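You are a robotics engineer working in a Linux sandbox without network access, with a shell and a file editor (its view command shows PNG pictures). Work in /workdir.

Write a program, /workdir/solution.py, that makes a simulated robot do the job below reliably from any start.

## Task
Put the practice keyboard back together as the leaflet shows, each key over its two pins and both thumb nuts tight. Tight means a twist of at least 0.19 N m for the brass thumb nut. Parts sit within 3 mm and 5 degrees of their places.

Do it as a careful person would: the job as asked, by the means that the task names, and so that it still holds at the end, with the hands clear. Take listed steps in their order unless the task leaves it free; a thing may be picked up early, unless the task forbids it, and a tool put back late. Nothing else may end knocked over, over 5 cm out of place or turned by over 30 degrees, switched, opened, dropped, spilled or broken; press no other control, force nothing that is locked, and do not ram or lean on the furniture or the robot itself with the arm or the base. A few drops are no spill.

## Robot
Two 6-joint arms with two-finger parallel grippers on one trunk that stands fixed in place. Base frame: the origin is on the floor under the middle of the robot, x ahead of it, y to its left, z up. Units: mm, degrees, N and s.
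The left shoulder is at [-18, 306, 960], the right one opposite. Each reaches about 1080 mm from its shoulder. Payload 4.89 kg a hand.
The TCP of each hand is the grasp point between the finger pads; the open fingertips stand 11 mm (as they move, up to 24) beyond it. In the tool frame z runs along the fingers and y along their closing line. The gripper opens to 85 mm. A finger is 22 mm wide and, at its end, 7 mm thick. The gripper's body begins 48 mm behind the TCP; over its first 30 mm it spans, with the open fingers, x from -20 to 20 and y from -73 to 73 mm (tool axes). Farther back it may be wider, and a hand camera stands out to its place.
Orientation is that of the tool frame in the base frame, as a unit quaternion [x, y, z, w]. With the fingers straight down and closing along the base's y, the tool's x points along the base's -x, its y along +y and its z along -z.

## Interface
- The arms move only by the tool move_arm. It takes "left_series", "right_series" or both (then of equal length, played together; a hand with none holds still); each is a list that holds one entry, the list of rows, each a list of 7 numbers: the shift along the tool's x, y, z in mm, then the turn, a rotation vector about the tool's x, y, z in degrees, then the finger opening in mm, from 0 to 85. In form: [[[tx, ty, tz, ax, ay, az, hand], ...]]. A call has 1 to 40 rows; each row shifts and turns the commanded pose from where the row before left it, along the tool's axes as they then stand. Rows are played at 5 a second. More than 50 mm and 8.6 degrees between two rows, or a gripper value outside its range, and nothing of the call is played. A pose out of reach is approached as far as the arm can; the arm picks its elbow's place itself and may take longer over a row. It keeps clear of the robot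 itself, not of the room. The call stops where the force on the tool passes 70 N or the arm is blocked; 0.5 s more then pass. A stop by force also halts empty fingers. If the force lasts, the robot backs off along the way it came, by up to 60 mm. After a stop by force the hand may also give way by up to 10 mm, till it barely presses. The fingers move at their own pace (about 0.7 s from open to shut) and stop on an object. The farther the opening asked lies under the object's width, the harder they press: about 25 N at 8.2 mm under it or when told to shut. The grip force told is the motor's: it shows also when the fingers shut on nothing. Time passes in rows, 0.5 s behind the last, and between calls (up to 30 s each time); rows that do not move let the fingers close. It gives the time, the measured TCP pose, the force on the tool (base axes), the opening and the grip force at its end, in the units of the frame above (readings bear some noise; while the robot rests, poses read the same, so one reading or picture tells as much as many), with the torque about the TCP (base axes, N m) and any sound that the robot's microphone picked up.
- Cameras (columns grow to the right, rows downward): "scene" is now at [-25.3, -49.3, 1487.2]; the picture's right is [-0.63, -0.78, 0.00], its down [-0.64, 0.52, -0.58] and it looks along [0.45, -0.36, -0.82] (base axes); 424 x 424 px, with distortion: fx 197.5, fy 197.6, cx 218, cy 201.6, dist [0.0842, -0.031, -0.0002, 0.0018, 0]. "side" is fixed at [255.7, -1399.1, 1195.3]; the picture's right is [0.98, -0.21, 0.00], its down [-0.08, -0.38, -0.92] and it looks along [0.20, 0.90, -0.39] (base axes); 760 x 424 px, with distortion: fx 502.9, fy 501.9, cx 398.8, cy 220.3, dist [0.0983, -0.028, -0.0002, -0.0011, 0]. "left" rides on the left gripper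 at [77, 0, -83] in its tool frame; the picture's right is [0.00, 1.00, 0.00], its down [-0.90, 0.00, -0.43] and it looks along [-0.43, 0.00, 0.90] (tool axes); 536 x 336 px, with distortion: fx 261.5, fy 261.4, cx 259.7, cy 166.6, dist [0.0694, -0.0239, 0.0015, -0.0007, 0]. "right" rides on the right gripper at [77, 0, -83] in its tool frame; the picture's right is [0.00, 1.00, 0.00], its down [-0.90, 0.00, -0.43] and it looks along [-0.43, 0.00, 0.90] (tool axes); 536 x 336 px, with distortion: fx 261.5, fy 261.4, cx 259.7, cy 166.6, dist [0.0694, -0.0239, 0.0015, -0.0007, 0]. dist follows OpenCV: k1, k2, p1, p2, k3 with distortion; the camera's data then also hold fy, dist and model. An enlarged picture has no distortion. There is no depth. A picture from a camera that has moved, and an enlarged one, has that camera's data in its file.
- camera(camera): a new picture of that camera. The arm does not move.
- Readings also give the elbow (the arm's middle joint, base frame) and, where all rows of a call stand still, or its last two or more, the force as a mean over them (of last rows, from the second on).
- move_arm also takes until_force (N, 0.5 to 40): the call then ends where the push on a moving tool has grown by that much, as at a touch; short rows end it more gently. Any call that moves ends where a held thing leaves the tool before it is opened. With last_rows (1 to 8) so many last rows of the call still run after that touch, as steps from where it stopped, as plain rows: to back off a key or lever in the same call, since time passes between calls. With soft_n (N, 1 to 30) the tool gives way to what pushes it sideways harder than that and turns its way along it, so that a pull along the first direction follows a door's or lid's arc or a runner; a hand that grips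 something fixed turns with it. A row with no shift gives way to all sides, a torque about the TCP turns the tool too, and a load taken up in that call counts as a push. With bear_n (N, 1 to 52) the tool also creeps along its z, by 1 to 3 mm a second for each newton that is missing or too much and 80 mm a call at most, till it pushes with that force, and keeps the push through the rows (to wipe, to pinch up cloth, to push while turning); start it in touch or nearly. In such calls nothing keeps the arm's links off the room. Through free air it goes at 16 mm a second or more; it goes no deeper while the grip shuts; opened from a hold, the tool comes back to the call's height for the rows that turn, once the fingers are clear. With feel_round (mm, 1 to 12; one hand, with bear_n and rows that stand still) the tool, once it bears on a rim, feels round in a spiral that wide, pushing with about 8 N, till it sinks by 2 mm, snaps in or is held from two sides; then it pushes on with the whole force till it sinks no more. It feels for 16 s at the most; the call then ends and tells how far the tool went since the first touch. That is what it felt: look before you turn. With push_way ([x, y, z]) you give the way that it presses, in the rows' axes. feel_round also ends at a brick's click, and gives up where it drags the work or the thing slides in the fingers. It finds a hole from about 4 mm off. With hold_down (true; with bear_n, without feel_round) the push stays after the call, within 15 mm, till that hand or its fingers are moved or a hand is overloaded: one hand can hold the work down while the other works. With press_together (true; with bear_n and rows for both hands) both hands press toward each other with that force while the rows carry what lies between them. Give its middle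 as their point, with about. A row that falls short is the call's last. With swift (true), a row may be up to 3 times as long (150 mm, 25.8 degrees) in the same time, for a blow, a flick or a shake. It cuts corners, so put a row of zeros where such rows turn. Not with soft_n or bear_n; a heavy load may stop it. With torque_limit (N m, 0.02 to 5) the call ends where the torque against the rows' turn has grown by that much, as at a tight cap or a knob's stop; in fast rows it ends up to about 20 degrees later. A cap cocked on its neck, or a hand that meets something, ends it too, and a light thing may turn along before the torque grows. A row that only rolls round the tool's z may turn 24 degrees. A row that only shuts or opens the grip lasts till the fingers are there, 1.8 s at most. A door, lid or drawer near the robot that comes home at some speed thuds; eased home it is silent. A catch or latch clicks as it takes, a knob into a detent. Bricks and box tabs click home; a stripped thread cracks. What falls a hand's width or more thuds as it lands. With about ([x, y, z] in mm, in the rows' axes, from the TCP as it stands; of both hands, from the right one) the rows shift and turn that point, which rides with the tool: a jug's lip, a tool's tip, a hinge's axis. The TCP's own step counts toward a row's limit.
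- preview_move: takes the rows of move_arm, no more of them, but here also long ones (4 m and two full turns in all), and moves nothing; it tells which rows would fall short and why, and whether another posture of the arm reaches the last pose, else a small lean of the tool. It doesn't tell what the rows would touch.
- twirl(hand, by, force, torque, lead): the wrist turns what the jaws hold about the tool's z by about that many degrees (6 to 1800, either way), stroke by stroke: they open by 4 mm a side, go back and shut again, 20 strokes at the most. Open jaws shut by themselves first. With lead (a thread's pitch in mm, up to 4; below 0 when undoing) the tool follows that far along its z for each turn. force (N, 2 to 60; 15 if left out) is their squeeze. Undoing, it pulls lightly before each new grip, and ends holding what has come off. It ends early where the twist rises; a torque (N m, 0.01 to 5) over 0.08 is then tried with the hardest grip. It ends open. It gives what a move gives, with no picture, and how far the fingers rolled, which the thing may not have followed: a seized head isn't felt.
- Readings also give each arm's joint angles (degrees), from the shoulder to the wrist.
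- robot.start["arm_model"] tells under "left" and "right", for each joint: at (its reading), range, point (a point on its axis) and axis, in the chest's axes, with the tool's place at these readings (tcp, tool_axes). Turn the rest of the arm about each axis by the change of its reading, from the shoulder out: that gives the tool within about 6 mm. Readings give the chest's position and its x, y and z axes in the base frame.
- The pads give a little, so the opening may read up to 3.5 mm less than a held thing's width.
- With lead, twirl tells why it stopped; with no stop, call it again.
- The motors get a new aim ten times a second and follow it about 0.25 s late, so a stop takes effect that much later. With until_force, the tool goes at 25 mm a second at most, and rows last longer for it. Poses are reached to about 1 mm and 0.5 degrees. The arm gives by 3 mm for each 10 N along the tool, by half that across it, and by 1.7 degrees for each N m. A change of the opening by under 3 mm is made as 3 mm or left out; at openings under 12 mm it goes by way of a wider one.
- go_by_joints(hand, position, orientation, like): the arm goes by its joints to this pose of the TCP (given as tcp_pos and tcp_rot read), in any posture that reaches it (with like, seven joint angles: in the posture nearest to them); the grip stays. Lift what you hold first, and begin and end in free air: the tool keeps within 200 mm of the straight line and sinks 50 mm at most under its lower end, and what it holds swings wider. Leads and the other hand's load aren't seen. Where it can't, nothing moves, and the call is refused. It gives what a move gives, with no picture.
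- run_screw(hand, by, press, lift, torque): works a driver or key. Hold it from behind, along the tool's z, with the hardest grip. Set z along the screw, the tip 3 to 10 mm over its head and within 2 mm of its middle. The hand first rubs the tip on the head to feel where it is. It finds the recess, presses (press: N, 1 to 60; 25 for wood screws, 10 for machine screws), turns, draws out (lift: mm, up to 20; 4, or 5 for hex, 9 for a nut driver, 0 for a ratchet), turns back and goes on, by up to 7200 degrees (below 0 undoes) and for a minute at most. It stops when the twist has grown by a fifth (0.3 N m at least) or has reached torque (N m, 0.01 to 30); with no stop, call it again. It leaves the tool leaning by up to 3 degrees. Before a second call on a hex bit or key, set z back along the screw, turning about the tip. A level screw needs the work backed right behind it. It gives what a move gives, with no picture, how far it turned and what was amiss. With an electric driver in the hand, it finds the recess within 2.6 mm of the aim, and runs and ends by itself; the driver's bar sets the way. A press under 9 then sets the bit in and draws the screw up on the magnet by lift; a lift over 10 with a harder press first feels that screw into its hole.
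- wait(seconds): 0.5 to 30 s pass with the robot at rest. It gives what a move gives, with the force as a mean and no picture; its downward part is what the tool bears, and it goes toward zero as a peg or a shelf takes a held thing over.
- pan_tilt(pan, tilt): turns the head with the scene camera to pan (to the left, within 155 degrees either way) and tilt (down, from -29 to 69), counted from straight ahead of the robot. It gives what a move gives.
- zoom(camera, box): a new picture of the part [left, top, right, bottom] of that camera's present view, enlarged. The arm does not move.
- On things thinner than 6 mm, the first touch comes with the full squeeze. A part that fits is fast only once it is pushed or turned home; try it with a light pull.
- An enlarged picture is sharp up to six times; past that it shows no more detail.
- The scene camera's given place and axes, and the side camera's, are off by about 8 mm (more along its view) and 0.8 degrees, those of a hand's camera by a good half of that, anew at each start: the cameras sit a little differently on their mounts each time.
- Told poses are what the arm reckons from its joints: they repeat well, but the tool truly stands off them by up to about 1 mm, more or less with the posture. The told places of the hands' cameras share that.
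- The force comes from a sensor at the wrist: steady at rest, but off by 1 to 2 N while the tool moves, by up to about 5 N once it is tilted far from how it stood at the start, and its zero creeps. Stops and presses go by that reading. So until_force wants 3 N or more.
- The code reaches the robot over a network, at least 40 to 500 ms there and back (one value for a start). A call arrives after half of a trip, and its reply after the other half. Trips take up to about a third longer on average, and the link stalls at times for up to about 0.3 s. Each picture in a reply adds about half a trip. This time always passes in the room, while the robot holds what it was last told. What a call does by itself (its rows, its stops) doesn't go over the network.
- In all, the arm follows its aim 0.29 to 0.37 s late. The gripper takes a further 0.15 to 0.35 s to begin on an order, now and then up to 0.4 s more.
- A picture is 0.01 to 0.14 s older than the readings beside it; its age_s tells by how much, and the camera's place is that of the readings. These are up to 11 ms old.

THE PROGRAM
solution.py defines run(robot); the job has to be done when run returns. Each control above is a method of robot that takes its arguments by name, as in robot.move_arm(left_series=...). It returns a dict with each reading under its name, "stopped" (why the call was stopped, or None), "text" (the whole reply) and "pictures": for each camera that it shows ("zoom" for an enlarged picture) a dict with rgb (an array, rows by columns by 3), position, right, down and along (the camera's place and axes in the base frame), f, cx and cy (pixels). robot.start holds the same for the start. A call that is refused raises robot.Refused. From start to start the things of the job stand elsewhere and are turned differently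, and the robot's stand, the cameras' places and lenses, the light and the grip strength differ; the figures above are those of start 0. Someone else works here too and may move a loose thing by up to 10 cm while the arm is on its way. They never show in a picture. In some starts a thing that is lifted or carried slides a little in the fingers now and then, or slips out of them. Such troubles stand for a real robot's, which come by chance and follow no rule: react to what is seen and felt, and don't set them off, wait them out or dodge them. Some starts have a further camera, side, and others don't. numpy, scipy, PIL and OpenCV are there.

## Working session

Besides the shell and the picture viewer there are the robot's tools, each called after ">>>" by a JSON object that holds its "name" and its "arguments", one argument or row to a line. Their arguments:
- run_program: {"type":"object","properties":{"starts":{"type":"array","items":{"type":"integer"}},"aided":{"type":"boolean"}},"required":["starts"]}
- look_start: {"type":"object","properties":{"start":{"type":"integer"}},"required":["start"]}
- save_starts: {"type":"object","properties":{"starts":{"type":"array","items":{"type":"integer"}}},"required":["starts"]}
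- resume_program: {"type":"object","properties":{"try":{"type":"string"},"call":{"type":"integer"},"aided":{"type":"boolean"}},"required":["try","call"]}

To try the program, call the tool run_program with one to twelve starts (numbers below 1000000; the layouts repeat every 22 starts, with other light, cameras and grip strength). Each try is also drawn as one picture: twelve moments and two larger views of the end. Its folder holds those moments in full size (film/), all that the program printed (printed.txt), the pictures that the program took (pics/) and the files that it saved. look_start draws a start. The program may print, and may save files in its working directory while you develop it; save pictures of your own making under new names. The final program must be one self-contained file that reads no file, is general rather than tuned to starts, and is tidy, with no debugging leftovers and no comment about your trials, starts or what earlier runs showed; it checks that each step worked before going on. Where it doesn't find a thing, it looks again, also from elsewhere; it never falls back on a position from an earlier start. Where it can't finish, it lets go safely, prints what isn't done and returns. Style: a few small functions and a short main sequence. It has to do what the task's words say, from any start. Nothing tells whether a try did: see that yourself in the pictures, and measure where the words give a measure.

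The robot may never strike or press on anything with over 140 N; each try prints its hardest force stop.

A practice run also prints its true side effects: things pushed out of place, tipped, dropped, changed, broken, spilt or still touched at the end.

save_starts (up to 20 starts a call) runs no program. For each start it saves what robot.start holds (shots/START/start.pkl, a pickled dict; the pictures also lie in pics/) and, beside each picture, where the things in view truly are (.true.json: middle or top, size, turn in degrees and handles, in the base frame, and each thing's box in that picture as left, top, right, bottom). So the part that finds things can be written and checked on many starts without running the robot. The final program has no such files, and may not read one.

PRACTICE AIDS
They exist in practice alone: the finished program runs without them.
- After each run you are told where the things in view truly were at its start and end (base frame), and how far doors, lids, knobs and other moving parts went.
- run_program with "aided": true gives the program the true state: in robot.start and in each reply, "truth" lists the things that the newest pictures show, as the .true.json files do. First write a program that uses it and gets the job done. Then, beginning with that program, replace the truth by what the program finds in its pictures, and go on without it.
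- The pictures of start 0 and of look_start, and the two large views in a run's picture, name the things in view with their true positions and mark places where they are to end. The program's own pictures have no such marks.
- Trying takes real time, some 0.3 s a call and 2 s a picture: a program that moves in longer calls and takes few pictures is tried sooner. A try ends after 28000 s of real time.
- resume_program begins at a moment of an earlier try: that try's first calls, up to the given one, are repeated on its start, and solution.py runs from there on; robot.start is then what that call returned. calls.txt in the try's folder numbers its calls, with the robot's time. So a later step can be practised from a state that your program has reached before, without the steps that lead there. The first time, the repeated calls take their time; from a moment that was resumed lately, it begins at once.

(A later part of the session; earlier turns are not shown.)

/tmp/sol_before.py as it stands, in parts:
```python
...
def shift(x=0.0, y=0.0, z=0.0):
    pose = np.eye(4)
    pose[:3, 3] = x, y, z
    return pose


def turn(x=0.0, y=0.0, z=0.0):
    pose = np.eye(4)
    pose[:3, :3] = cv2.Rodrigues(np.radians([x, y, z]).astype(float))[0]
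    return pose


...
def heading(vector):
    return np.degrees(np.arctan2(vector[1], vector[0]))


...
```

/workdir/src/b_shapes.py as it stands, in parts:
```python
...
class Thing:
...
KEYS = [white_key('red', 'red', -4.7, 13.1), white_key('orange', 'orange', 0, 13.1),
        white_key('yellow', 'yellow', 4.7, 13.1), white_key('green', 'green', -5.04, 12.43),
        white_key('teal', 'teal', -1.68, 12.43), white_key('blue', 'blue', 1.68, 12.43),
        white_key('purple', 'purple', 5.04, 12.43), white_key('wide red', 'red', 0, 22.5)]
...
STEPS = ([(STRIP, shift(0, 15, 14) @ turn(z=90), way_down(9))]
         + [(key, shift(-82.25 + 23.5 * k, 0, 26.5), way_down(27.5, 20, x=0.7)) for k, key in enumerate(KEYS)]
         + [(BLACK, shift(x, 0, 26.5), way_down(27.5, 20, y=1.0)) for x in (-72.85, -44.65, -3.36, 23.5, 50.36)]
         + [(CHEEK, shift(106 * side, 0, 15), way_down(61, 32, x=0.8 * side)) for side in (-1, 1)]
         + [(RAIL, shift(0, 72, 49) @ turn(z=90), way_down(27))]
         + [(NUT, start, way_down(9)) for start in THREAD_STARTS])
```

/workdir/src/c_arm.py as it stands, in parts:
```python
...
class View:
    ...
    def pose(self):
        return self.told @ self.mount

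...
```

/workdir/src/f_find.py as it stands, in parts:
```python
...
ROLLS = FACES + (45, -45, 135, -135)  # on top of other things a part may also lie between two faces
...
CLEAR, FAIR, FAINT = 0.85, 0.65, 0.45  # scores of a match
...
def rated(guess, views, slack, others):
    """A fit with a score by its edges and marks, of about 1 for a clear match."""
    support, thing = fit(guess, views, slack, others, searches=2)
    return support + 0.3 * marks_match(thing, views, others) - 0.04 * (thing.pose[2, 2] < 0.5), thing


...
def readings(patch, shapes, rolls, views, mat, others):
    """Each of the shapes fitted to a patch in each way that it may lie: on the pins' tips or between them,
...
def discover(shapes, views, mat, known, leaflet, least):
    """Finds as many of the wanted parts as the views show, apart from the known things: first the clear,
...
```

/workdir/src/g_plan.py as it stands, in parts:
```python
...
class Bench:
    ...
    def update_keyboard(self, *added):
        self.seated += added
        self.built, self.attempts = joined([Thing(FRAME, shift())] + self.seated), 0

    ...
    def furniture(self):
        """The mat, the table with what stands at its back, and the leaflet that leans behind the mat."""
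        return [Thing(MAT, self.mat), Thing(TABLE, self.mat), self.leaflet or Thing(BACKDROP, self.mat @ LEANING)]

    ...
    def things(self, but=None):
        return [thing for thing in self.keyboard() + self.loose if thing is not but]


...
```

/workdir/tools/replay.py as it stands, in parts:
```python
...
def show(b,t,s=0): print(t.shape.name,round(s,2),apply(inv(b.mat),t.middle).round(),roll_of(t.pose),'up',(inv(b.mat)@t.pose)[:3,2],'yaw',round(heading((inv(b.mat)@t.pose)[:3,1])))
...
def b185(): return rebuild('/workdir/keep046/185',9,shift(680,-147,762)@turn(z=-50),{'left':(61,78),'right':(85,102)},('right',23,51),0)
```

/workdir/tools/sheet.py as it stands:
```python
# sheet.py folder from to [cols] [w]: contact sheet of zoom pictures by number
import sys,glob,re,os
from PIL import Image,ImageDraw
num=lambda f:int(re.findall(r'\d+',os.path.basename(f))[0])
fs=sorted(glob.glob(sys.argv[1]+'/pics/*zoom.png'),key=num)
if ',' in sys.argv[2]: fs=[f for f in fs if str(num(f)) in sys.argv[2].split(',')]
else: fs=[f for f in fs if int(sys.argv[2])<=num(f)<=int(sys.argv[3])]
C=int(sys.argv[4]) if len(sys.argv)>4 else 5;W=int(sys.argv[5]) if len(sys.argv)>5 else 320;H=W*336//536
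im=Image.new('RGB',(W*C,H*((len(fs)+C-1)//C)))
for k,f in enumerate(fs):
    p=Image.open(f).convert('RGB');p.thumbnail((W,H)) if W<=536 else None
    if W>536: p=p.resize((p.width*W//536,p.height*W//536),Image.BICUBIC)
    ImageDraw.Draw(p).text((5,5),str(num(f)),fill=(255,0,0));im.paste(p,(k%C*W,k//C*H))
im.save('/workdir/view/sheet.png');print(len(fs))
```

```bash
cd /workdir && cat src/i_act.py src/y_main.py src/e_fit.py
```

```text
# ---------------------------------------------------------------- handling parts

def settle(arm, goal):
    """Corrects the aim for what the arm stands off it, on the way to a goal nearby."""
    return arm.aim @ inv(arm.pose) @ goal


def feel_to(arm, *poses, force=5, step=2):
    """Moves gently until the hand is there or touches something."""
    stopped = arm.move(poses, step=step, until_force=force)
    if stopped and 'force' not in stopped:
        raise Trouble(f'the {arm.name} arm was {stopped}')


def close_on(arm, goal, grip, shape):
    """Brings the open fingers round a part and shuts them."""
    feel_to(arm, settle(arm, goal), step=3)
    LOG('   down', to_six(inv(goal) @ arm.pose))
    if norm((arm.pose - goal)[:3, 3]) > 3.5:
        arm.barred.append(goal)
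        raise Trouble(f'the fingers met something on their way to the {shape.name}')
    arm.go(arm.aim, opening=0)
    LOG('   closed', arm.width, arm.force)
    if abs(arm.width - grip.width) > 3.5:
        raise Trouble(f'the fingers missed the {shape.name}')
    arm.held = Thing(shape, grip.held)


def let_go(arm, play):
    arm.held = None
    arm.move([arm.aim], opening=arm.width + play, rest=2)


def pick(bench, thing, plan):
    arm, part, grip, play = plan
    travel(bench, arm, part.pose @ grip.pose, grip.span + play)
    arm.go(shift(z=45) @ part.pose @ grip.pose, rest=2)
    view = arm.look()
    support, seen = fit(part, [view], (1.5, 1.5, 0.7, 0.3, 0.3, 0.7), bench.things(but=thing))
    LOG('pregrasp', arm.name, getattr(grip, 'about', 'edges'), play, round(support, 2), to_six(inv(part.pose) @ seen.pose), keep=[view], things=[seen])
    if support < 0.4:
        raise Trouble(f'the {thing.shape.name} is no longer where it was')
    arm.go(shift(z=25) @ seen.pose @ grip.pose, rest=1)
    close_on(arm, seen.pose @ grip.pose, grip, thing.shape)
    bench.loose.remove(thing)
    rise(arm, step=20)


def put_down(bench, arm, roll):
    """Lays the held part on a free place of the mat. Where it touches down too early, it tries another place."""
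    taken = []
    for _ in range(3):
        part = plan_put_down(bench, arm, roll, taken)
        goal = part.pose @ inv(arm.held.pose)
        travel(bench, arm, goal)
        feel_to(arm, settle(arm, goal), force=4, step=4)
        LOG('put down', to_six(inv(goal) @ arm.pose), apply(inv(bench.mat), part.middle))
        if arm.pose[2, 3] < goal[2, 3] + 8:
            break
        taken.append(part)
    let_go(arm, 10)
    bench.loose.append(part)
    rise(arm, step=20)


def turn_over(bench, arm, roll):
    """The other hand takes the held part by an end, rolls it upright and hands it back."""
    helper, shape = bench.other(arm), arm.held.shape
    before, after, hold, regrip = plan_turn_over(bench, arm, roll)
    travel(bench, arm, before @ inv(arm.held.pose))
    arm.go(before @ inv(arm.held.pose), rest=2)
    taking = see_held(arm, arm.look()).pose @ hold.pose
    cruise(helper, taking @ shift(z=-BACK_OFF), hold.width + 18)
    helper.go(taking @ shift(z=-BACK_OFF), taking @ shift(z=-30), step=25, rest=2)
    close_on(helper, taking, hold, shape)
    let_go(arm, 16)
    arm.go(shift(*after[:3, 2] * 70) @ arm.aim, step=20)
    helper.go(*helper.route(helper.aim, after @ hold.pose), rest=2)
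    taking = helper.pose @ hold.held @ regrip.pose
    arm.go(*arm.route(arm.aim, taking @ shift(z=-70)), taking @ shift(z=-25), opening=regrip.width + 18, rest=2)
    close_on(arm, taking, regrip, shape)
    let_go(helper, 16)
    helper.go(helper.aim @ shift(z=-BACK_OFF), step=25)


def drag(bench, thing, arm, start, end):
    travel(bench, arm, end, 0)
    arm.go(shift(z=30) @ end, shift(z=12) @ start, step=20, rest=2)
    feel_to(arm, settle(arm, shift(z=-4) @ start), force=3, step=1)
    LOG('drag', to_six(inv(start) @ arm.pose), arm.force)
    arm.go(end @ inv(start) @ arm.aim, step=4, bear_n=4, push_way=(-arm.aim[2, :3]).tolist())
    LOG('dragged', to_six(inv(end) @ arm.pose), arm.force)
    rise(arm, step=20)
    bench.loose.remove(thing)
    search_near(bench, thing.middle)


def lay_ready(bench, thing):
    """Lays a part that is too far off, hemmed in or not upright where it can be taken to its seat.
    If it can't be lifted by its faces, a part in its way is moved, or else it is lifted by its edges or drawn nearer."""
    neighbours = sorted((other for other in bench.loose if other is not thing and other.gap(thing) < 20), key=thing.gap)
    for part in [thing] + neighbours:
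        plan = plan_lift(bench, part)
        if plan:
            arm, roll = plan.arm, roll_of(part.pose)
            pick(bench, part, plan)
            if roll and part.shape in (NUT, RAIL):
                return put_down(bench, arm, roll * 0.55)
            if roll:
                turn_over(bench, arm, roll)
            return put_down(bench, arm, 0)
    roll = roll_of(thing.pose, ANY_ROLL)
    plan = plan_edge_lift(bench, thing, roll)
    if plan:
        pick(bench, thing, plan)
        return put_down(bench, plan.arm, roll)
    plan = plan_drag(bench, thing)
    if not plan:
        bench.lift_bars()
        raise Trouble(f'the fingers cannot get at the {thing.shape.name}')
    return drag(bench, thing, *plan)


def recover(bench):
    """After a mishap: takes the hands clear, finds the key frame again, lays down what a hand still holds,
    and looks at what lies where it happened."""
    place = min((arm.pose[:3, 3] for arm in bench.arms), key=lambda point: point[2])
    for arm in sorted(bench.arms, key=lambda arm: (arm.held is not None, -arm.pose[2, 2])):
        other = bench.other(arm)
        arm.move([arm.aim], rest=3)
        if arm.opening == 0 and (arm.width < 4 or other.held or not arm.held):
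            let_go(arm, 8)
        if not arm.held and norm((arm.pose - other.pose)[:3, 3]) < 200:
            arm.go(arm.aim @ shift(z=-BACK_OFF), step=15)
        rise(arm, step=10)
    seek_frame(bench)
    for arm in bench.arms:
        if arm.held:
            put_down(bench, arm, roll_of(arm.pose @ arm.held.pose, ANY_ROLL))
    search_near(bench, place)


def persist(bench, step, *details):
    """Repeats a step until it is done, recovering from mishaps. Tells whether it got done."""
    troubled = False
    bench.lift_bars()
    for _ in range(DEV.get('tries', 14)):
        try:
            if troubled:
                recover(bench)
            troubled = False
            if step(bench, *details):
                return True
        except (Trouble, bench.robot.Refused) as trouble:
            print(f'Mishap: {trouble}.')
            LOG('TROUBLE', trouble, [apply(inv(bench.frame), a.pose[:3, 3]) for a in bench.arms if a.held])
            troubled = True
    return False


# ---------------------------------------------------------------- assembling

def line_up(bench, arm, over):
    """Steers the held part to a pose over the frame, until a picture of both shows it there."""
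    allowed = np.array((0.35, 0.35, 1.5) if arm.held.shape is NUT else (0.6, 0.8, 2.0))
    for attempt in range(8):
        view = arm.look()
        part = see_held(arm, view)
        see_frame(bench, [view], [part])
        goal = min(twins(Thing(part.shape, bench.frame @ over)), key=lambda twin: angle(twin[:3, 0], part.pose[:3, 0]))
        miss = apply(inv(goal), part.corners) - part.shape.corners
        LOG('   miss', abs(miss).max(0))
        if (abs(miss) < allowed * max(1.0, attempt / 2.5)).all():
            return
        square = (np.ptp(miss, axis=0) < allowed * 1.2).all()
        step = shift(*goal[:3, :3] @ -(miss.min(0) + miss.max(0)) / 2) if square else goal @ inv(part.pose)
        arm.go(step @ arm.aim, step=12, rest=2)
    raise Trouble(f'the {arm.held.shape.name} could not be lined up')


def lower_on(bench, arm, seat, way, drop):
    """Lowers the held part over its pins. Where it meets something, it goes back up and tries a little aside."""
    height = way[0][2] + 4
    for x, y in ((0, 0), (0, 0), (0.5, 0), (-0.5, 0), (0, 0.7), (0, -0.7)):
        line_up(bench, arm, shift(x, y, height) @ seat)
        over, low_enough = arm.aim, arm.pose[2, 3] - height + max(drop + 1.5, min(7.5, way[0][2] / 2))
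        feel_to(arm, *(shift(*bench.frame[:3, :3] @ (point - height * UP)) @ over for point in way + [drop * UP]))
        LOG('lowered', round(low_enough - arm.pose[2, 3], 1), 'drop', drop, arm.force)
        if arm.pose[2, 3] > low_enough and arm.held.shape is NUT:
            arm.move([arm.aim], rest=2, bear_n=4, feel_round=4)
            LOG('felt', round(low_enough - arm.pose[2, 3], 1))
        if arm.pose[2, 3] < low_enough:
            return
        arm.go(shift(z=3) @ over, step=8, rest=2)
    raise Trouble(f'the {arm.held.shape.name} does not go over its pins')


def is_bare(pose, views):
    """Whether the white keys show all along where a black key's cap should hide them.
    A bare slot is as dark as the key, and a part of the cap may glint."""
    view = max(views, key=lambda view: abs(unit(apply(inv(pose), view.pose[:3, 3]))[0]))
    spots = [[(x, y, z) for y in range(-24, 37, 12)] for x, z in ((-3.2, 31), (3.2, 31), (-13, 20), (13, 20))]
    light = view.colours(view.project(apply(pose, spots + [[(x, -42, 20) for x in (-9, -7, -5, 5, 7, 9)]]))).mean(2)
    return (light[:2].max(0) > 0.7 * light[2:].max(0)).all()


def is_seated(bench, shape, seat):
    """Looks, each time from another angle, whether a part lies on its seat, and if so counts it to the keyboard."""
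    lean = (-12, 0, 12)[bench.attempts % 3]
    views = close_views(bench, arm_at_frame(bench), Thing(shape, bench.frame @ seat), Thing(FRAME, bench.frame), lean)
    see_frame(bench, views)
    support, seen = best(fit(Thing(shape, bench.frame @ shift(z=z) @ seat), views, (1, 1, 3, 2, 1, 0.5), bench.keyboard(), 2)
                         for z in (0, 6))
    off = inv(bench.frame @ seat) @ seen.pose
    miss = apply(off, shape.corners) - shape.corners
    LOG('seated', round(support, 2), to_six(off), abs(miss).max(0), shape is BLACK and is_bare(bench.frame @ seat, views), keep=views, things=[seen])
    if (support < 0.5 or norm(miss[:, :2].mean(0)) > 3 or abs(miss[:, 2]).max() > 5
            or shape is BLACK and is_bare(bench.frame @ seat, views)):
        return False
    bench.update_keyboard(Thing(shape, seat if shape is NUT else seat @ from_six(to_six(off) * (1, 1, 0, 0, 0, 1))))
    return True


def carry_to_seat(bench, thing, seat, way, plan, goal, drop):
    pick(bench, thing, plan)
    bench.attempts += 1
    travel(bench, plan.arm, goal)
    lower_on(bench, plan.arm, seat, way, drop)
    let_go(plan.arm, 4)
    rise(plan.arm, step=20)


def assemble(bench, shape, seat, way):
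    """Does the next thing that a step of the leaflet needs. Tells whether its part is seated."""
    if bench.attempts and is_seated(bench, shape, seat):
        middle = apply(bench.frame @ seat, shape.middle)
        bench.loose = [part for part in bench.loose if part.shape is not shape or norm((part.middle - middle)[:2]) > 15]
        return True
    thing = locate(bench, shape)
    plan = not roll_of(thing.pose) and plan_transfer(bench, thing, seat)
    if plan:
        carry_to_seat(bench, thing, seat, way, *plan)
    else:
        lay_ready(bench, thing)
    return False


def surround(bench, nut):
    """Brings the open fingers of an arm round a nut on its stud. Gives that arm."""
    thing, grip = Thing(NUT, bench.frame @ nut.pose), cheapest_first(top_grips(NUT))[0][0]
    arm = arm_for(bench, thing.middle, bench.seeing())
    part = way_in(arm, thing, grip, 14, bench.furniture(), 1.5)
    if not part:
        bench.lift_bars()
        raise Trouble('the fingers cannot get at the thumb nut')
    travel(bench, arm, part.pose @ grip.pose, grip.width + 14)
    arm.go(shift(z=15) @ part.pose @ grip.pose, step=10, rest=2)
    view, on_frame = arm.look(), inv(bench.frame) @ part.pose
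    see_frame(bench, [view])
    support, seen = fit(Thing(NUT, bench.frame @ on_frame), [view], (0.3, 0.3, 0.7, 0.05, 0.05, 0.05))
    LOG('  nut', round(support, 2), nut.pose[2, 3].round(1), to_six(inv(bench.frame) @ seen.pose), keep=[view], things=[seen])
    if support < 0.35:
        raise Trouble('the thumb nut does not show on its stud')
    feel_to(arm, settle(arm, seen.pose @ grip.pose), step=3)
    return arm


def greatest_twist(arm):
    """Turns a nut on in small steps till it resists firmly, or, once the pads have slid over a corner, till it is
    just tight. Gives the greatest twist that it took."""
    arm.go(arm.aim @ turn(z=-40))
    zero = np.mean([arm.robot.wait(seconds=0.5)[arm.name + '_moment'][2] for _ in range(4)])
    arm.go(arm.aim, opening=0)
    twists, greatest = [0.0], 0.0
    for enough in [FIRM] * 26 + [TIGHT] * 26:
        arm.go(arm.aim @ turn(z=2))
        twists.append(arm.reply[arm.name + '_moment'][2] - zero)
        twist = max(np.mean(twists[-2:]), twists[-1] - 0.03)
        greatest = max(greatest, twist)
        if twist > enough:
            break
    LOG('TWIST', round(greatest, 3), round(zero, 3), arm.reply[arm.name + '_gripper_force'], np.array(twists))
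    let_go(arm, 12)
    return greatest


def tighten(bench, nut):
    """Gives a nut a round of strokes and counts its turns. Tells whether it has run down its thread and is tight."""
    arm, per_degree = surround(bench, nut), THREAD_PITCH / 360
    stopped = arm.twirl(by=min(800, round((nut.pose[2, 3] - THREAD_END) / per_degree) + 100), lead=THREAD_PITCH, torque=FIRM)
    LOG('TWIRL', arm.reply['fingers rolled'])
    height = nut.pose[2, 3] - abs(arm.reply['fingers rolled']) * per_degree
    nut.pose = at_height(nut.pose, max(height, THREAD_END))
    bench.update_keyboard()
    if height > THREAD_END + 1.5 * ('torque' in (stopped or '')):
        return False
    twist = greatest_twist(surround(bench, nut))
    print(f'A thumb nut took a twist of {twist:.2f} N m.')
    return twist > TIGHT


def withdraw(bench):
    """Lays down what a hand still holds and takes both hands clear of the work."""
    if any(arm.opening == 0 for arm in bench.arms):
        with suppress(Trouble, bench.robot.Refused):
            recover(bench)
    for arm in bench.arms:
        with suppress(Trouble, bench.robot.Refused):
            park(arm)


def run(robot):
    bench, tight = dev_bench(robot), 0
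    try:
        look_over(bench)
        if all(persist(bench, assemble, *step) for step in STEPS):
            tight = sum(persist(bench, tighten, part) for part in bench.seated if part.shape is NUT)
    except (Trouble, robot.Refused) as trouble:
        print(f'Stopped: {trouble}.')
    except Exception: return LOG(traceback.format_exc()[-700:])  # DEV
    withdraw(bench)
    left = [f'seating the {shape.name}' for shape, _, _ in STEPS[len(bench.seated):]]
    left += ['tightening a thumb nut'] * (len(THREAD_STARTS) - tight)
    LOG('STOPPED' if left else 'DONE')
    print(f'Not done: {", ".join(left)}.' if left else 'The keyboard is together and both thumb nuts are tight.')
# ---------------------------------------------------------------- fitting shapes to pictures

def in_sight(thing, points, view, others):
    """Which of a thing's own points the view shows."""
    eye, world = view.pose[:3, 3], apply(thing.pose, points)
    seen = view.shows(world) & ~blocked(points, apply(inv(thing.pose), eye), thing.shape.boxes, -0.1)
    for other in others:
        if seen.any() and norm(other.middle - thing.middle) < (max(other.shape.size) + max(thing.shape.size)) * 0.6:
            back = inv(other.pose)
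            seen[seen] = ~blocked(apply(back, world[seen]), apply(back, eye), other.shape.boxes, 0.5)
    return seen


def edge_profiles(thing, view, others, reach):
    """For each edge sample in sight: the contrast along a line across it, that line's step in mm,
    a pixel's size there, and how the sample moves along the line as the thing moves about its middle."""
    edges, eye = thing.shape.edges, apply(inv(thing.pose), view.pose[:3, 3])
    facing = np.einsum('nkj,nj->nk', edges[:, 2:], unit(eye - edges[:, 0]))
    edges = edges[(facing.max(1) > 0) & (abs(facing.min(1) - 0.06) > 0.06)]
    edges = edges[in_sight(thing, edges[:, 0], view, others)]
    if not len(edges):
        return None
    points, ray = edges[:, 0], edges[:, 0] - eye
    across = unit(np.cross(edges[:, 1], ray))
    pixels, ahead, aside = (view.project(apply(thing.pose, points + d)) for d in (0, edges[:, 1], across))
    along = unit(ahead - pixels)
    normal = along[:, ::-1] * [1, -1]
    per_mm = ((aside - pixels) * normal).sum(1)
    step = np.maximum(reach / 24, 0.4 / abs(per_mm))
    line = pixels[:, None] + np.arange(-24, 25)[:, None] * (normal * (step * per_mm)[:, None])[:, None]
    rgb = view.colours(line[:, None] + np.array([-1.3, 0, 1.3])[:, None, None] * along[:, None, None]).mean(1)
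    slope = norm(ndimage.gaussian_filter1d(np.sqrt(rgb + 15), 1.3, axis=1, order=1), axis=2)
    contrast = slope / np.minimum(step * abs(per_mm), 1.0)[:, None]
    lever = np.radians(np.cross(points - thing.shape.middle, across))
    return contrast, step, 1 / abs(per_mm), np.hstack([across, lever])


def edge_peaks(contrast, step):
    """The places (mm) and weights (0 to 1) of the clearest edges on each line."""
    left, mid, right = contrast[:, :-2], contrast[:, 1:-1], contrast[:, 2:]
    height = mid * ((mid > left) & (mid >= right))
    best = np.argsort(-height, axis=1)[:, :5]
    left, mid, right, height = (np.take_along_axis(a, best, 1) for a in (left, mid, right, height))
    places = best - 23 + 0.5 * (left - right) / np.minimum(left - 2 * mid + right, -1e-6)
    return places.clip(-24, 24) * step[:, None], height ** 2 / (height ** 2 + 0.4 ** 2)


def coarse_step(places, weights, pixel, motion, slack):
    """The move within the slack that lays most samples on edges, by a narrowing random search."""
    draw, moves = np.random.default_rng(0), np.zeros((1, 6))
    squares = np.float32(np.arange(-60, 61) / 3 - places.T.copy()[..., None]) ** 2
    for blur, spread in ((2.0, 0.6), (1.5, 0.3), (1.0, 0.15), (0.7, 0.07)):
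        width = np.float32(np.maximum(blur, 0.7 * pixel))[:, None]
        gain = np.exp((np.float32(np.log(weights.T + 1e-6))[..., None] - squares * (0.5 / width ** 2)).max(0))
        tries = moves[draw.integers(len(moves), size=700)] + draw.normal(size=(700, 6)) * slack * spread
        tries = np.vstack([moves, tries])
        index = (np.float32(motion) @ np.float32(3 * tries.T) + 60.5).clip(0, 120).astype(np.int32)
        score = gain.take(index + 121 * np.arange(len(gain))[:, None]).mean(0) - 0.01 * ((tries / slack) ** 2).sum(1)
        moves = tries[np.argsort(-score)[:25]]
    return moves[0]


def fine_step(places, weights, pixel, motion, slack, gone):
    """The least-squares move onto the nearest edges, and the share of samples that then lie on one."""
    move = np.zeros(6)
    for blur in (1.0, 0.7, 0.5, 0.35, 0.25, 0.25):
        width = np.maximum(blur, 0.6 * pixel)
        share = weights * np.exp(-0.5 * ((places - (motion @ move)[:, None]) / width[:, None]) ** 2)
        share /= share.sum(1, keepdims=True) + 0.15
        trust = share / (0.5 + pixel[:, None]) ** 2 * 4
        move = np.linalg.solve(motion.T * trust.sum(1) @ motion + np.diag(slack ** -2.0),
                               motion.T @ (trust * places).sum(1) - gone * slack ** -2.0)
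    miss = (places - (motion @ move)[:, None]) / np.maximum(0.5, 0.8 * pixel)[:, None]
    return move, (weights * np.exp(-0.5 * miss ** 2)).max(1).sum() / (len(miss) + 5)


def fit(thing, views, slack, others=(), searches=1):
    """Moves a copy of the thing onto its edges in the views, by about the slack (mm and degrees, in
    its own axes). Gives the share of its edges that were found, and the copy."""
    slack, centre = np.array(slack, float), shift(*thing.shape.middle)
    fitted, support = Thing(thing.shape, thing.pose), 0.0
    for coarse in [True] * searches + [False] * 2:
        reach = min(20.0, 2.2 * slack[:3].max()) if coarse else 2.5
        found = [p for p in (edge_profiles(fitted, view, others, reach) for view in views) if p]
        if not found:
            return 0.0, fitted
        contrast, step, pixel, motion = (np.concatenate(column) for column in zip(*found))
        places, weights = edge_peaks(contrast, step)
        if coarse:
            move = coarse_step(places, weights, pixel, motion, slack)
        else:
            gone = to_six(inv(thing.pose @ centre) @ fitted.pose @ centre)
            move, support = fine_step(places, weights, pixel, motion, slack, gone)
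        fitted.pose = fitted.pose @ centre @ from_six(move) @ inv(centre)
    return support, fitted


def best(scored):
    return max(scored, key=lambda pair: pair[0], default=(0.0, None))


def solve_mount(mount, frame, views):
    """Corrects a camera's mount in place so that its views agree on the frame's pose.
    Gives that pose and how many of the views agree."""
    fits = [best(fit(Thing(FRAME, frame @ shift(x, y)), [view], (9, 9, 6, 1, 1, 2), searches=2)
                 for x in (-14, 0, 14) for y in (-14, 0, 14)) for view in views]
    pixels = [(view, view.project(seen.corners)) for view, (support, seen) in zip(views, fits) if support > 0.55]
    level = shift(*frame[:3, 3]) @ turn(z=heading(frame[:3, 0]))

    def misses(x):
        mount[:] = from_six(x[:6])
        points = apply(level @ from_six(x[6:]), FRAME.corners)
        rows = [(view.project(points) - seen).ravel() * 300 / view.f for view, seen in pixels]
        return np.concatenate([x[:3] / 5, x[3:6] / 0.5, x[9:11] / 0.5] + rows)

    solution = least_squares(misses, np.zeros(12), loss='soft_l1', f_scale=0.5).x
    return level @ from_six(solution[6:]), (misses(solution)[8:].reshape(-1, 48).std(1) < 0.8).sum()
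```

```bash
cd /workdir && ls keep046/185 | head; cat keep046/185/printed.txt; cat tools/cams.py; python tools/cams.py keep046/185 1150 1420 | head -80
```

```text
calls.txt
film
film.png
pics
printed.txt
solution.py
st.pkl
Mishap: the fingers missed the teal dot key.
Mishap: the fingers missed the teal dot key.
Mishap: the fingers missed the teal dot key.
Mishap: the fingers missed the teal dot key.
Mishap: the fingers missed the teal dot key.
Mishap: the fingers missed the teal dot key.
A thumb nut took a twist of 0.40 N m.
A thumb nut took a twist of 0.28 N m.
The keyboard is together and both thumb nuts are tight.
import sys,glob,re,os,json
num=lambda f:int(re.findall(r'\d+',os.path.basename(f))[0])
for f in sorted(glob.glob(sys.argv[1]+'/pics/*zoom.json'),key=num):
    if int(sys.argv[2])<=num(f)<=int(sys.argv[3]):
        d=json.load(open(f));print(num(f),*[round(x) for x in d['position']],'f%d'%d['f'],end=' | ')
print()
1152 616 -105 1060 f334 | 1157 440 10 1006 f410 | 1160 593 -142 1015 f414 | 1269 629 42 926 f264 | 1275 734 -79 976 f264 | 1277 734 -78 943 f264 | 1283 542 -89 1025 f408 | 1286 680 -253 1041 f345 | 1290 324 111 1033 f414 | 1293 478 -39 1026 f412 | 1299 361 74 925 f264 | 1309 562 -193 1082 f264 | 1312 593 -225 1077 f264 | 1318 296 75 1053 f264 | 1321 410 74 1053 f264 | 1324 409 -39 1053 f264 | 1327 326 114 1032 f420 | 1330 480 -36 1025 f416 | 1336 365 71 928 f264 | 1347 562 -194 1081 f264 | 1350 593 -226 1076 f264 | 1355 298 72 1052 f264 | 1358 412 72 1052 f264 | 1361 411 -41 1051 f264 | 1364 327 114 1031 f418 | 1367 481 -36 1023 f414 | 1374 364 72 927 f264 | 1384 562 -194 1082 f264 | 1387 593 -226 1077 f264 | 1392 298 72 1052 f264 | 1396 412 73 1052 f264 | 1399 411 -41 1052 f264 | 1402 327 115 1031 f418 | 1405 482 -36 1024 f416 | 1411 365 72 928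 f264 | 
```

```bash
cd /workdir && cat src/g_plan.py | sed -n 1,110p; cat src/b_shapes.py
```

```text
# ---------------------------------------------------------------- planning

BACK_OFF = 130.0
Pick = namedtuple('Pick', 'arm part grip play')  # the play is how much wider than the part the fingers open


class Bench:
    """The arms, the poses of the mat and the key frame, and the parts. Seated ones are given in the frame's axes.
    `attempts` counts how often a part has been taken toward the next seat."""

    def __init__(self, robot):
        self.robot, self.arms = robot, [Arm(robot, 'right'), Arm(robot, 'left')]
        self.mat = self.frame = self.leaflet = None
        self.loose, self.seated, self.built, self.attempts = [], [], FRAME, 0
        self.survey_columns = itertools.cycle((5, 6, 7, 8))

    def update_keyboard(self, *added):
        self.seated += added
        self.built, self.attempts = joined([Thing(FRAME, shift())] + self.seated), 0

    def next_seat(self):
        return self.frame @ STEPS[min(len(self.seated), len(STEPS) - 1)][1]

    def missing(self):
        found = Counter(part.shape for part in self.seated + self.loose)
        return list((Counter(step[0] for step in STEPS) - found).elements())

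    def lift_bars(self):
        for arm in self.arms:
            arm.barred.clear()

    def other(self, arm):
        return self.arms[arm is self.arms[0]]

    def seeing(self):
        return [arm for arm in self.arms if arm.calibrated]

    def furniture(self):
        """The mat, the table with what stands at its back, and the leaflet that leans behind the mat."""
        return [Thing(MAT, self.mat), Thing(TABLE, self.mat), self.leaflet or Thing(BACKDROP, self.mat @ LEANING)]

    def keyboard(self):
        return [Thing(self.built, self.frame), Thing(PINS, self.frame)]

    def things(self, but=None):
        return [thing for thing in self.keyboard() + self.loose if thing is not but]


@functools.cache
def hand_shape(opening):
    return Shape('hand', None, hand_boxes(opening), spacing=8)


def has_room(arm, pose, opening, obstacles, margin):
    """Whether the arm reaches the pose with its hand and wrist clear of the obstacles."""
    if not arm.reaches(pose):
        return False
    hand, wrist = Thing(hand_shape(round(opening)), pose), arm.posture(pose)[3]
    return all(thing.distance(wrist).min() > 68 and (thing.distance(pose[None, :3, 3]) > 220 or hand.gap(thing) > margin)
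               for thing in obstacles)


def comes_down(arm, pose, opening, obstacles, margin):
    """Whether the hand can come down to the pose, clear of the obstacles and of the robot itself."""
    return arm.reaches(shift(z=100) @ pose) and has_room(arm, pose, opening, obstacles, margin) and arm.has_way(pose)


def keeps_off(arm, pose, other):
    """Whether a hand and its wrist stay clear of the other arm's shoulder."""
    points = np.vstack([apply(pose, hand_shape(40).corners), arm.posture(pose)[3]])
    return norm((points - other.base)[:, :2], axis=1).min() > 290


class Grip:
    """A way to hold a part: the tool's pose in the part's axes, the width between the fingers, and the part's
    pose in the tool's axes. Fingers that close askew swivel the part into line with them."""

    def __init__(self, spot, way, width, skew=0):
        tool = way @ shift(z=-tip_reach(width))
        self.pose, self.width, self.held = spot @ turn(z=skew) @ tool, width, inv(spot @ tool)
        self.span = (width + 22 * abs(np.sin(np.radians(skew)))) / np.cos(np.radians(skew))


def roll_of(pose, rolls=FACES):
    """How far round its length from its top the side lies that a part turns up."""
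    return max(rolls, key=lambda roll: (pose @ turn(y=roll))[2, 2])


def top_grips(shape, pitches=(0,), roll=0, skews=(0,)):
    """Grips from above, with their costs: best is a deep, upright one near the middle, with an end in view."""
    depths = [depth for depth in (9, 7, 5.5) if depth < shape.size[2] - 2]
    for box in shape.boxes if shape in KEYS else shape.boxes[-1:]:
        box = np.r_[box[:4], 0, shape.size[2]] if roll else box
        width, height = (box[1::2] - box[::2])[[2, 0] if roll % 180 else [0, 2]]
        places = [y for y in range(-100, 101, 10) if box[2] + 12 <= y <= box[3] - 8 or y == 0 == box[2] + box[3]]
        for y, depth, flip, pitch, skew in itertools.product(places, depths, (0, 180), pitches, skews):
            unseen = max(0.0, abs(shape.middle[1] + shape.size[1] / 2 * (1 if flip else -1) - y) - 76)
            cost = abs(y - shape.middle[1]) / 10 + unseen / 3 + (abs(pitch) + abs(skew)) / 5 - depth * 0.7 + (not flip)
            toe = 8 * np.sign(pitch) * bool(skew)
            lift = height / 2 - depth + (8 - abs(toe)) * abs(np.sin(np.radians(pitch)))
            spot = shift(box[:2].mean(), y, box[4:].mean()) @ turn(y=roll) @ shift(z=lift)
            grip = Grip(spot, turn(z=flip + 90) @ DOWN @ turn(y=pitch) @ shift(toe), width, skew)
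            grip.about = (y, depth, flip, pitch, roll, skew)
            yield cost, grip


def edge_grips(shape, roll):
    """Grips from above across the edges of a part that lies on none of its faces, with their costs."""
    lowest = apply(turn(y=-roll), shape.corners)[:, 2].min()
    for y, depth, flip in itertools.product(shape.middle[1] + shape.size[1] * np.linspace(-0.4, 0.4, 9), (6, 3), (0, 180)):
# ---------------------------------------------------------------- the kit's shapes

def box_edges(boxes, spacing):
    """Samples of the outer edges of joined boxes: rows of point, direction and the two faces' normals."""
    axes, rows = np.eye(3), []
    for box, k, i, j in itertools.product(np.reshape(boxes, (-1, 3, 2)), range(3), (0, 1), (0, 1)):
        a, b = (k + 1) % 3, (k + 2) % 3
        length = box[k, 1] - box[k, 0]
        count = int(max(length / spacing, min(length / (1.7, 3, 5)[k], 8)))
        for along in np.linspace(*box[k], count + 2)[1:-1]:
            point = axes[k] * along + axes[a] * box[a, i] + axes[b] * box[b, j]
            rows.append([point, axes[k], axes[a] * (2 * i - 1), axes[b] * (2 * j - 1)])
    rows = np.array(rows)
    aside = 0.2 * (rows[:, 2] - rows[:, 3])
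    return rows[(distance(rows[:, 0] + aside, boxes) > 0) & (distance(rows[:, 0] - aside, boxes) > 0)]


def ring(x, y, z, radius, face=1, rim=False):
    """Edge samples of a circle on an upper or lower face, or round its rim."""
    rows = []
    for a in np.linspace(0, 2 * np.pi, 30 if rim else 14, endpoint=False):
        out, up = np.array([np.cos(a), np.sin(a), 0]), (0, 0, face)
        rows.append([out * radius + (x, y, z), np.cross(up, out), out if rim else up, up])
    return np.array(rows)


def slot(x, y, z, width, length, face=1):
    """Edge samples of a rectangular hole in an upper or lower face."""
    rows = box_edges([(x - width / 2, x + width / 2, y - length / 2, y + length / 2, z - 1, z)], max(1.8, length / 6))
    rows = rows[rows[:, 0, 2] == z]
    rows[:, 2:] = 0, 0, face
    return rows


class Shape:
    """A thing's solid, the edges that show on it, and its marks: spots with a colour of their own.

    A part's y runs along it and its z up. The fingers close along x on its last box.
    """

    def __init__(self, name, colour, boxes, lines=(), marks=(), spacing=12.0, solid=True):
        self.name, self.colour, self.boxes, self.marks = name, colour, np.array(boxes, float), marks
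        outline = box_edges(self.boxes, spacing)
        self.edges = np.vstack([*[outline] * solid, *lines])
        self.corners = corners(boxes)
        self.skin = np.vstack([self.corners, outline[:, 0]])
        self.size = np.ptp(self.corners, axis=0)
        self.middle = self.corners.min(0) + self.size / 2


class Thing:
    def __init__(self, shape, pose):
        self.shape, self.pose = shape, pose

    @property
    def middle(self):
        return apply(self.pose, self.shape.middle)

    @property
    def corners(self):
        return apply(self.pose, self.shape.corners)

    def distance(self, points):
        return distance(apply(inv(self.pose), points), self.shape.boxes)

    def gap(self, other):
        return min(a.distance(apply(b.pose, b.shape.skin)).min() for a, b in ((self, other), (other, self)))

    def overlaps(self, other):
        """Whether the two would fill the same room. There is room between the pins."""
        spine = self.shape.middle + np.linspace(-0.35, 0.35, 9)[:, None] * self.shape.size * (0, 1, 0)
        sunk = other.distance(apply(self.pose, self.shape.skin)) < -3
        return other.shape is not PINS and (other.distance(apply(self.pose, spine)).min() < 2 or sunk.mean() > 0.12)


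def joined(parts):
    """One shape for things that lie square to each other, or nearly so."""
    boxes = [np.sort(apply(part.pose, corners([box])), 0)[3:5].T.ravel() for part in parts for box in part.shape.boxes]
    lines = [part.shape.edges @ part.pose[:3, :3].T + np.outer((1, 0, 0, 0), part.pose[:3, 3]) for part in parts]
    return Shape('keyboard', None, boxes, lines, solid=False)


def hole(x, y, z, kind='hole'):
    return (x, y, z), (x, y - 14 * np.sign(y), z), 1 if z else -1, kind


def white_key(name, dot, offset, tail):
    return Shape(f'{name} dot key', 'white',
                 [(-11.25, 11.25, -78, -32, 0, 20), (offset - tail / 2, offset + tail / 2, -32, 82, 0, 20)],
                 [ring(0, -60, 20, 7.5), slot(offset, 50, 20, 5.5, 6.4), slot(offset, 50, 0, 5.5, 6.4, -1),
                  slot(0, -54, 0, 6.5, 14, -1)],
                 [((x, -60, 20), (x, -44, 20), 1, dot) for x in (-6, 6)]
                 + [hole(offset, 50, 20), hole(offset, 50, 0), hole(0, -54, 0), hole(6, -60, 0, 'no hole')])


MAT = Shape('mat', None, [(-439.5, 439.5, -189.5, 189.5, -9, 0)], [slot(0, 0, 0, 867.4, 367.4)], spacing=30)
FRAME = Shape('key frame', 'red', [(-122, 122, -88, 88, 0, 14), (-94, 94, -66, -8, 14, 26.5), (-94, 94, 38, 62, 14, 26.5)],
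              [slot(0, -37, 14, 188, 58), slot(0, 50, 14, 188, 24), ring(-106, 72, 76, 2), ring(106, 72, 76, 2)], spacing=8)
PINS = Shape('pins', None, [(-109, -103, 69, 75, 14, 76), (103, 109, 69, 75, 14, 76), (-89, 85, 48, 52, 26.5, 54),
                            (-76, 53, -20, -14, 26.5, 37.5)])
KEYS = [white_key('red', 'red', -4.7, 13.1), white_key('orange', 'orange', 0, 13.1),
        white_key('yellow', 'yellow', 4.7, 13.1), white_key('green', 'green', -5.04, 12.43),
        white_key('teal', 'teal', -1.68, 12.43), white_key('blue', 'blue', 1.68, 12.43),
        white_key('purple', 'purple', 5.04, 12.43), white_key('wide red', 'red', 0, 22.5)]
BLACK = Shape('black key', 'black', [(-6, 6, -30.5, 81.6, 0, 20), (-5.5, 5.5, -29.5, 41, 20, 31)],
              [box_edges([(-6, 6, -30.5, 81.6, 0, 20), (-4.6, 4.6, -28.9, 40.3, 20, 31.2)], 12),
               slot(0, 50, 20, 5.6, 6.8), slot(0, 50, 0, 5.6, 6.8, -1)], solid=False)
STRIP = Shape('contact strip', 'green', [(-12, 12, -90, 90, 0, 1.8), (-6, 6, -72, 72, 1.8, 9.8)],
              [ring(0, y, 1.8, 3) for y in (-80, 80)], [((0, y, 1.8), (0, y / 2, 9.8), 1, 'green') for y in (-86, 86)])
CHEEK = Shape('cheek block', 'brown', [(-11, 11, -77.5, 82, 0, 34)], [ring(0, 71.5, 34, 3.45), ring(0, 71.5, 0, 3.45, -1)],
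              [hole(0, 72, 34), hole(0, 72, 0), hole(0, -54, 0), hole(0, -54, 34, 'no hole')])
RAIL = Shape('rail', 'brown', [(-11, 11, -116.75, 116.75, 0, 12)], [ring(0, y, 12, 3.45) for y in (-106, 106)],
             [hole(0, y, 12) for y in (-106, 106)])
NUT = Shape('thumb nut', 'brass', [(-9, 9, -9, 9, 0, 12), (-3, 3, -12.3, 12.3, 0, 12), (-12.3, 12.3, -3, 3, 0, 12)],
            [ring(0, 0, 12, 12.65, rim=True), ring(0, 0, 2, 12.65, -1, rim=True), ring(0, 0, 12, 3.25),
             ring(0, 0, 0, 8, -1), ring(0, 0, 0, 3.25, -1)], solid=False)
TABLE = Shape('table', None, [(-480, 480, -220, 600, -40, -9), (-700, 700, 305, 600, -9, 110)], spacing=60)
LEAFLET = Shape('leaflet', None, [(-215, 215, 0, 150, -80, 340)], [box_edges([(-211, 211, 0, 1, 0, 297)], 12)],
                spacing=15, solid=False)
BACKDROP = Shape('room for the leaflet', None, [(-340, 340, 0, 150, -80, 340)], spacing=15)
LEANING = shift(0, 205, -9) @ turn(x=-30)
TWINS = {STRIP: (0, 180), RAIL: (0, 180), NUT: range(0, 360, 30)}

THREAD_STARTS = [shift(x, 72, 67) for x in (-106, 106)]
THREAD_END, THREAD_PITCH = 61.0, 1.0
FIRM, TIGHT = 0.28, 0.2  # N m: the twist aimed at, and the 0.19 asked for plus the sensor's noise


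def way_down(pin, neighbour=0, x=0.0, y=0.0):
    """Points over a seat, from the height of its first pin on. They swerve round the edge of a neighbour's top."""
    return [(0, 0, pin)] + [(x, y, neighbour + 3), (x, y, neighbour - 2), (0, 0, neighbour / 2)] * bool(neighbour)


# The leaflet's steps: a part, its seat on the frame, and its way there.
STEPS = ([(STRIP, shift(0, 15, 14) @ turn(z=90), way_down(9))]
         + [(key, shift(-82.25 + 23.5 * k, 0, 26.5), way_down(27.5, 20, x=0.7)) for k, key in enumerate(KEYS)]
         + [(BLACK, shift(x, 0, 26.5), way_down(27.5, 20, y=1.0)) for x in (-72.85, -44.65, -3.36, 23.5, 50.36)]
         + [(CHEEK, shift(106 * side, 0, 15), way_down(61, 32, x=0.8 * side)) for side in (-1, 1)]
         + [(RAIL, shift(0, 72, 49) @ turn(z=90), way_down(27))]
         + [(NUT, start, way_down(9)) for start in THREAD_STARTS])
```

```bash
cd /workdir && python tools/sheet.py keep046/185 1283 1330 4 400 && echo ok
```

```text
12
ok
```

View /workdir/view/sheet.png

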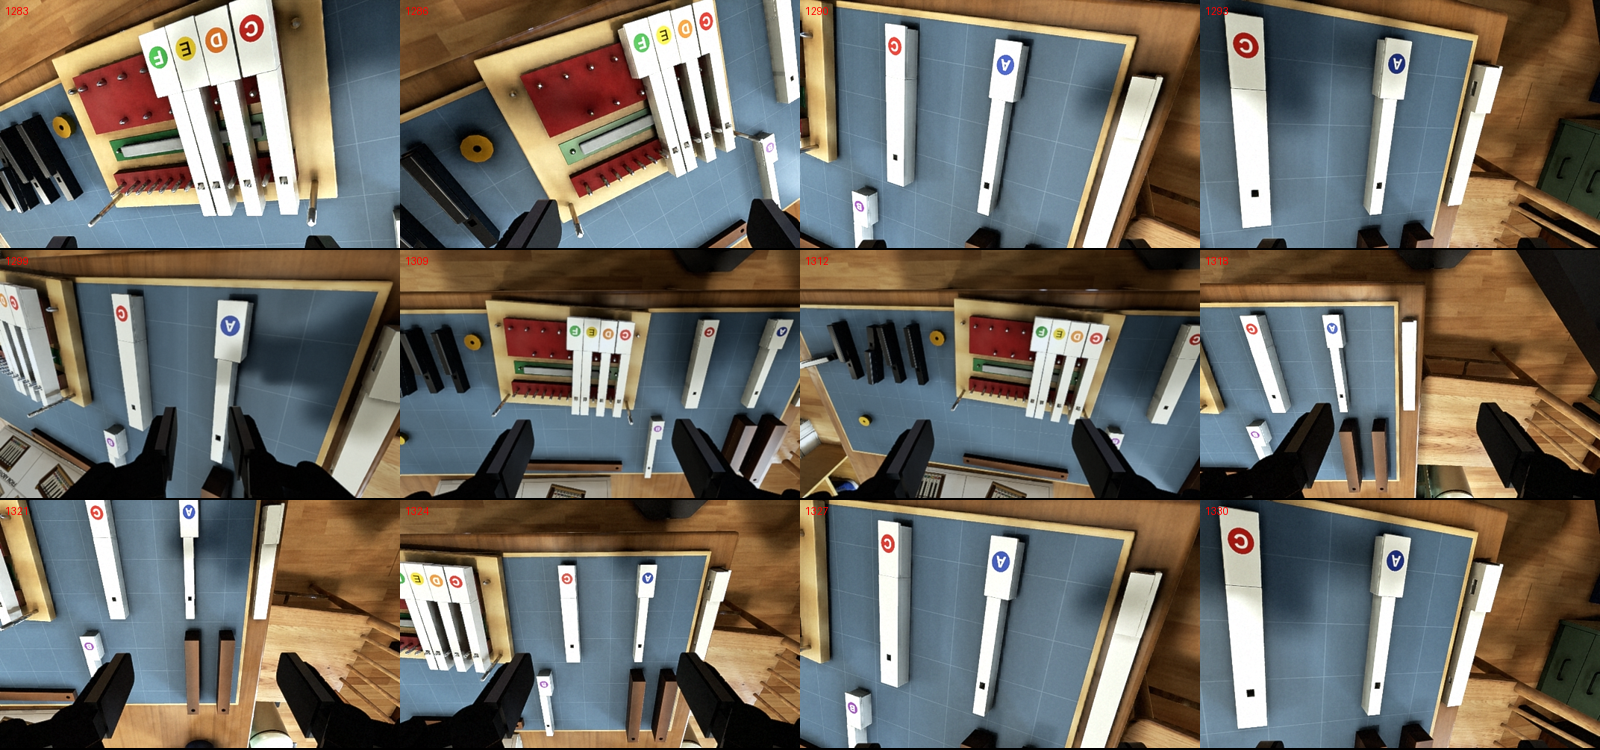

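```bash
cd /workdir && cat > tools/t88.py <<'E'
from replay import *
import lib
b,V=b185()
for s in STEPS[:5]: b.update_keyboard(Thing(s[0],s[1]))
views=V('right',1318,1321,1324)
b.loose=discover(KEYS[5:],views,b.mat,b.things(),b.furniture()[2],FAIR)
for t in b.loose: show(b,t,t.score)
blue=[t for t in b.loose if t.shape is KEYS[5]][0]
for ns in ((1290,1293),(1327,1330)):
    cv=V('right',*ns)
    for lift in (0,22):
      patch=shift(z=lift)@shift(*blue.middle)@turn(z=heading(blue.pose[:3,1])-90)
      sc=readings(patch,KEYS[4:],ROLLS,cv,b.mat,b.things())
      sc.sort(key=lambda p:-p[0]);print(ns,lift)
      for s,t in sc[:6]: print(any(map(t.overlaps,b.things())),end=' ');show(b,t,s)
    print('blue',rated(blue,cv,(3,3,3,2,4,2),b.things(but=blue))[0])
E
cd tools && time python t88.py
```

```text
blue dot key 1.17 [-348.  -95.   11.] 0 up [0.01 0.   1.  ] yaw 90
wide red dot key 1.16 [-236.  -95.   11.] 0 up [-0.02 -0.    1.  ] yaw 90
purple dot key 1.08 [-180.   95.   11.] 0 up [-0.01 -0.    1.  ] yaw 90
(1290, 1293) 0
False teal dot key 0.58 [-355. -102.   31.] 90 up [-1.    0.02 -0.07] yaw 89
True teal dot key 0.56 [-346.  -95.   14.] 0 up [-0.01 -0.05  1.  ] yaw 91
True blue dot key 0.51 [-350. -102.   23.] 90 up [-0.87 -0.03 -0.49] yaw 91
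True teal dot key 0.51 [-355. -102.   25.] 180 up [-0.11 -0.02 -0.99] yaw 90
False purple dot key 0.44 [-347. -102.   26.] 180 up [ 0.02 -0.02 -1.  ] yaw 90
False wide red dot key 0.43 [-353. -102.   29.] 90 up [-0.92 -0.03 -0.4 ] yaw 91
(1290, 1293) 22
False teal dot key 0.58 [-355. -102.   31.] 90 up [-1.    0.02 -0.07] yaw 89
True teal dot key 0.56 [-346.  -95.   14.] 0 up [-0.01 -0.05  1.  ] yaw 91
True blue dot key 0.51 [-350. -102.   23.] 90 up [-0.87 -0.03 -0.49] yaw 91
True teal dot key 0.51 [-355. -102.   25.] 180 up [-0.11 -0.02 -0.99] yaw 90
False purple dot key 0.44 [-347. -102.   26.] 180 up [ 0.02 -0.02 -1.  ] yaw 90
False wide red dot key 0.43 [-353. -102.   29.] 90 up [-0.92 -0.03 -0.4 ] yaw 91
blue 1.1730173293371702
(1327, 1330) 0
True blue dot key 0.64 [-352. -102.   26.] 90 up [-0.93 -0.02 -0.36] yaw 90
False purple dot key 0.49 [-347. -102.   25.] 180 up [ 0.03 -0.02 -1.  ] yaw 90
False purple dot key 0.48 [-339. -102.   27.] -90 up [ 0.72 -0.03 -0.69] yaw 90
True wide red dot key 0.47 [-350. -107.   22.] 90 up [0.93 0.03 0.35] yaw -89
True teal dot key 0.46 [-340. -102.   25.] 180 up [ 0.07 -0.01 -1.  ] yaw 90
False wide red dot key 0.46 [-353. -107.   30.] -90 up [-0.9  -0.02 -0.43] yaw -90
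(1327, 1330) 22
True blue dot key 0.64 [-352. -102.   26.] 90 up [-0.93 -0.02 -0.36] yaw 90
False purple dot key 0.49 [-347. -102.   25.] 180 up [ 0.03 -0.02 -1.  ] yaw 90
False purple dot key 0.48 [-339. -102.   27.] -90 up [ 0.72 -0.03 -0.69] yaw 90
True wide red dot key 0.47 [-350. -107.   22.] 90 up [0.93 0.03 0.35] yaw -89
True teal dot key 0.46 [-340. -102.   25.] 180 up [ 0.07 -0.01 -1.  ] yaw 90
False wide red dot key 0.46 [-353. -107.   30.] -90 up [-0.9  -0.02 -0.43] yaw -90
blue 1.173912809746688
real	0m12.295s
user	0m21.406s
sys	0m0.249s
```

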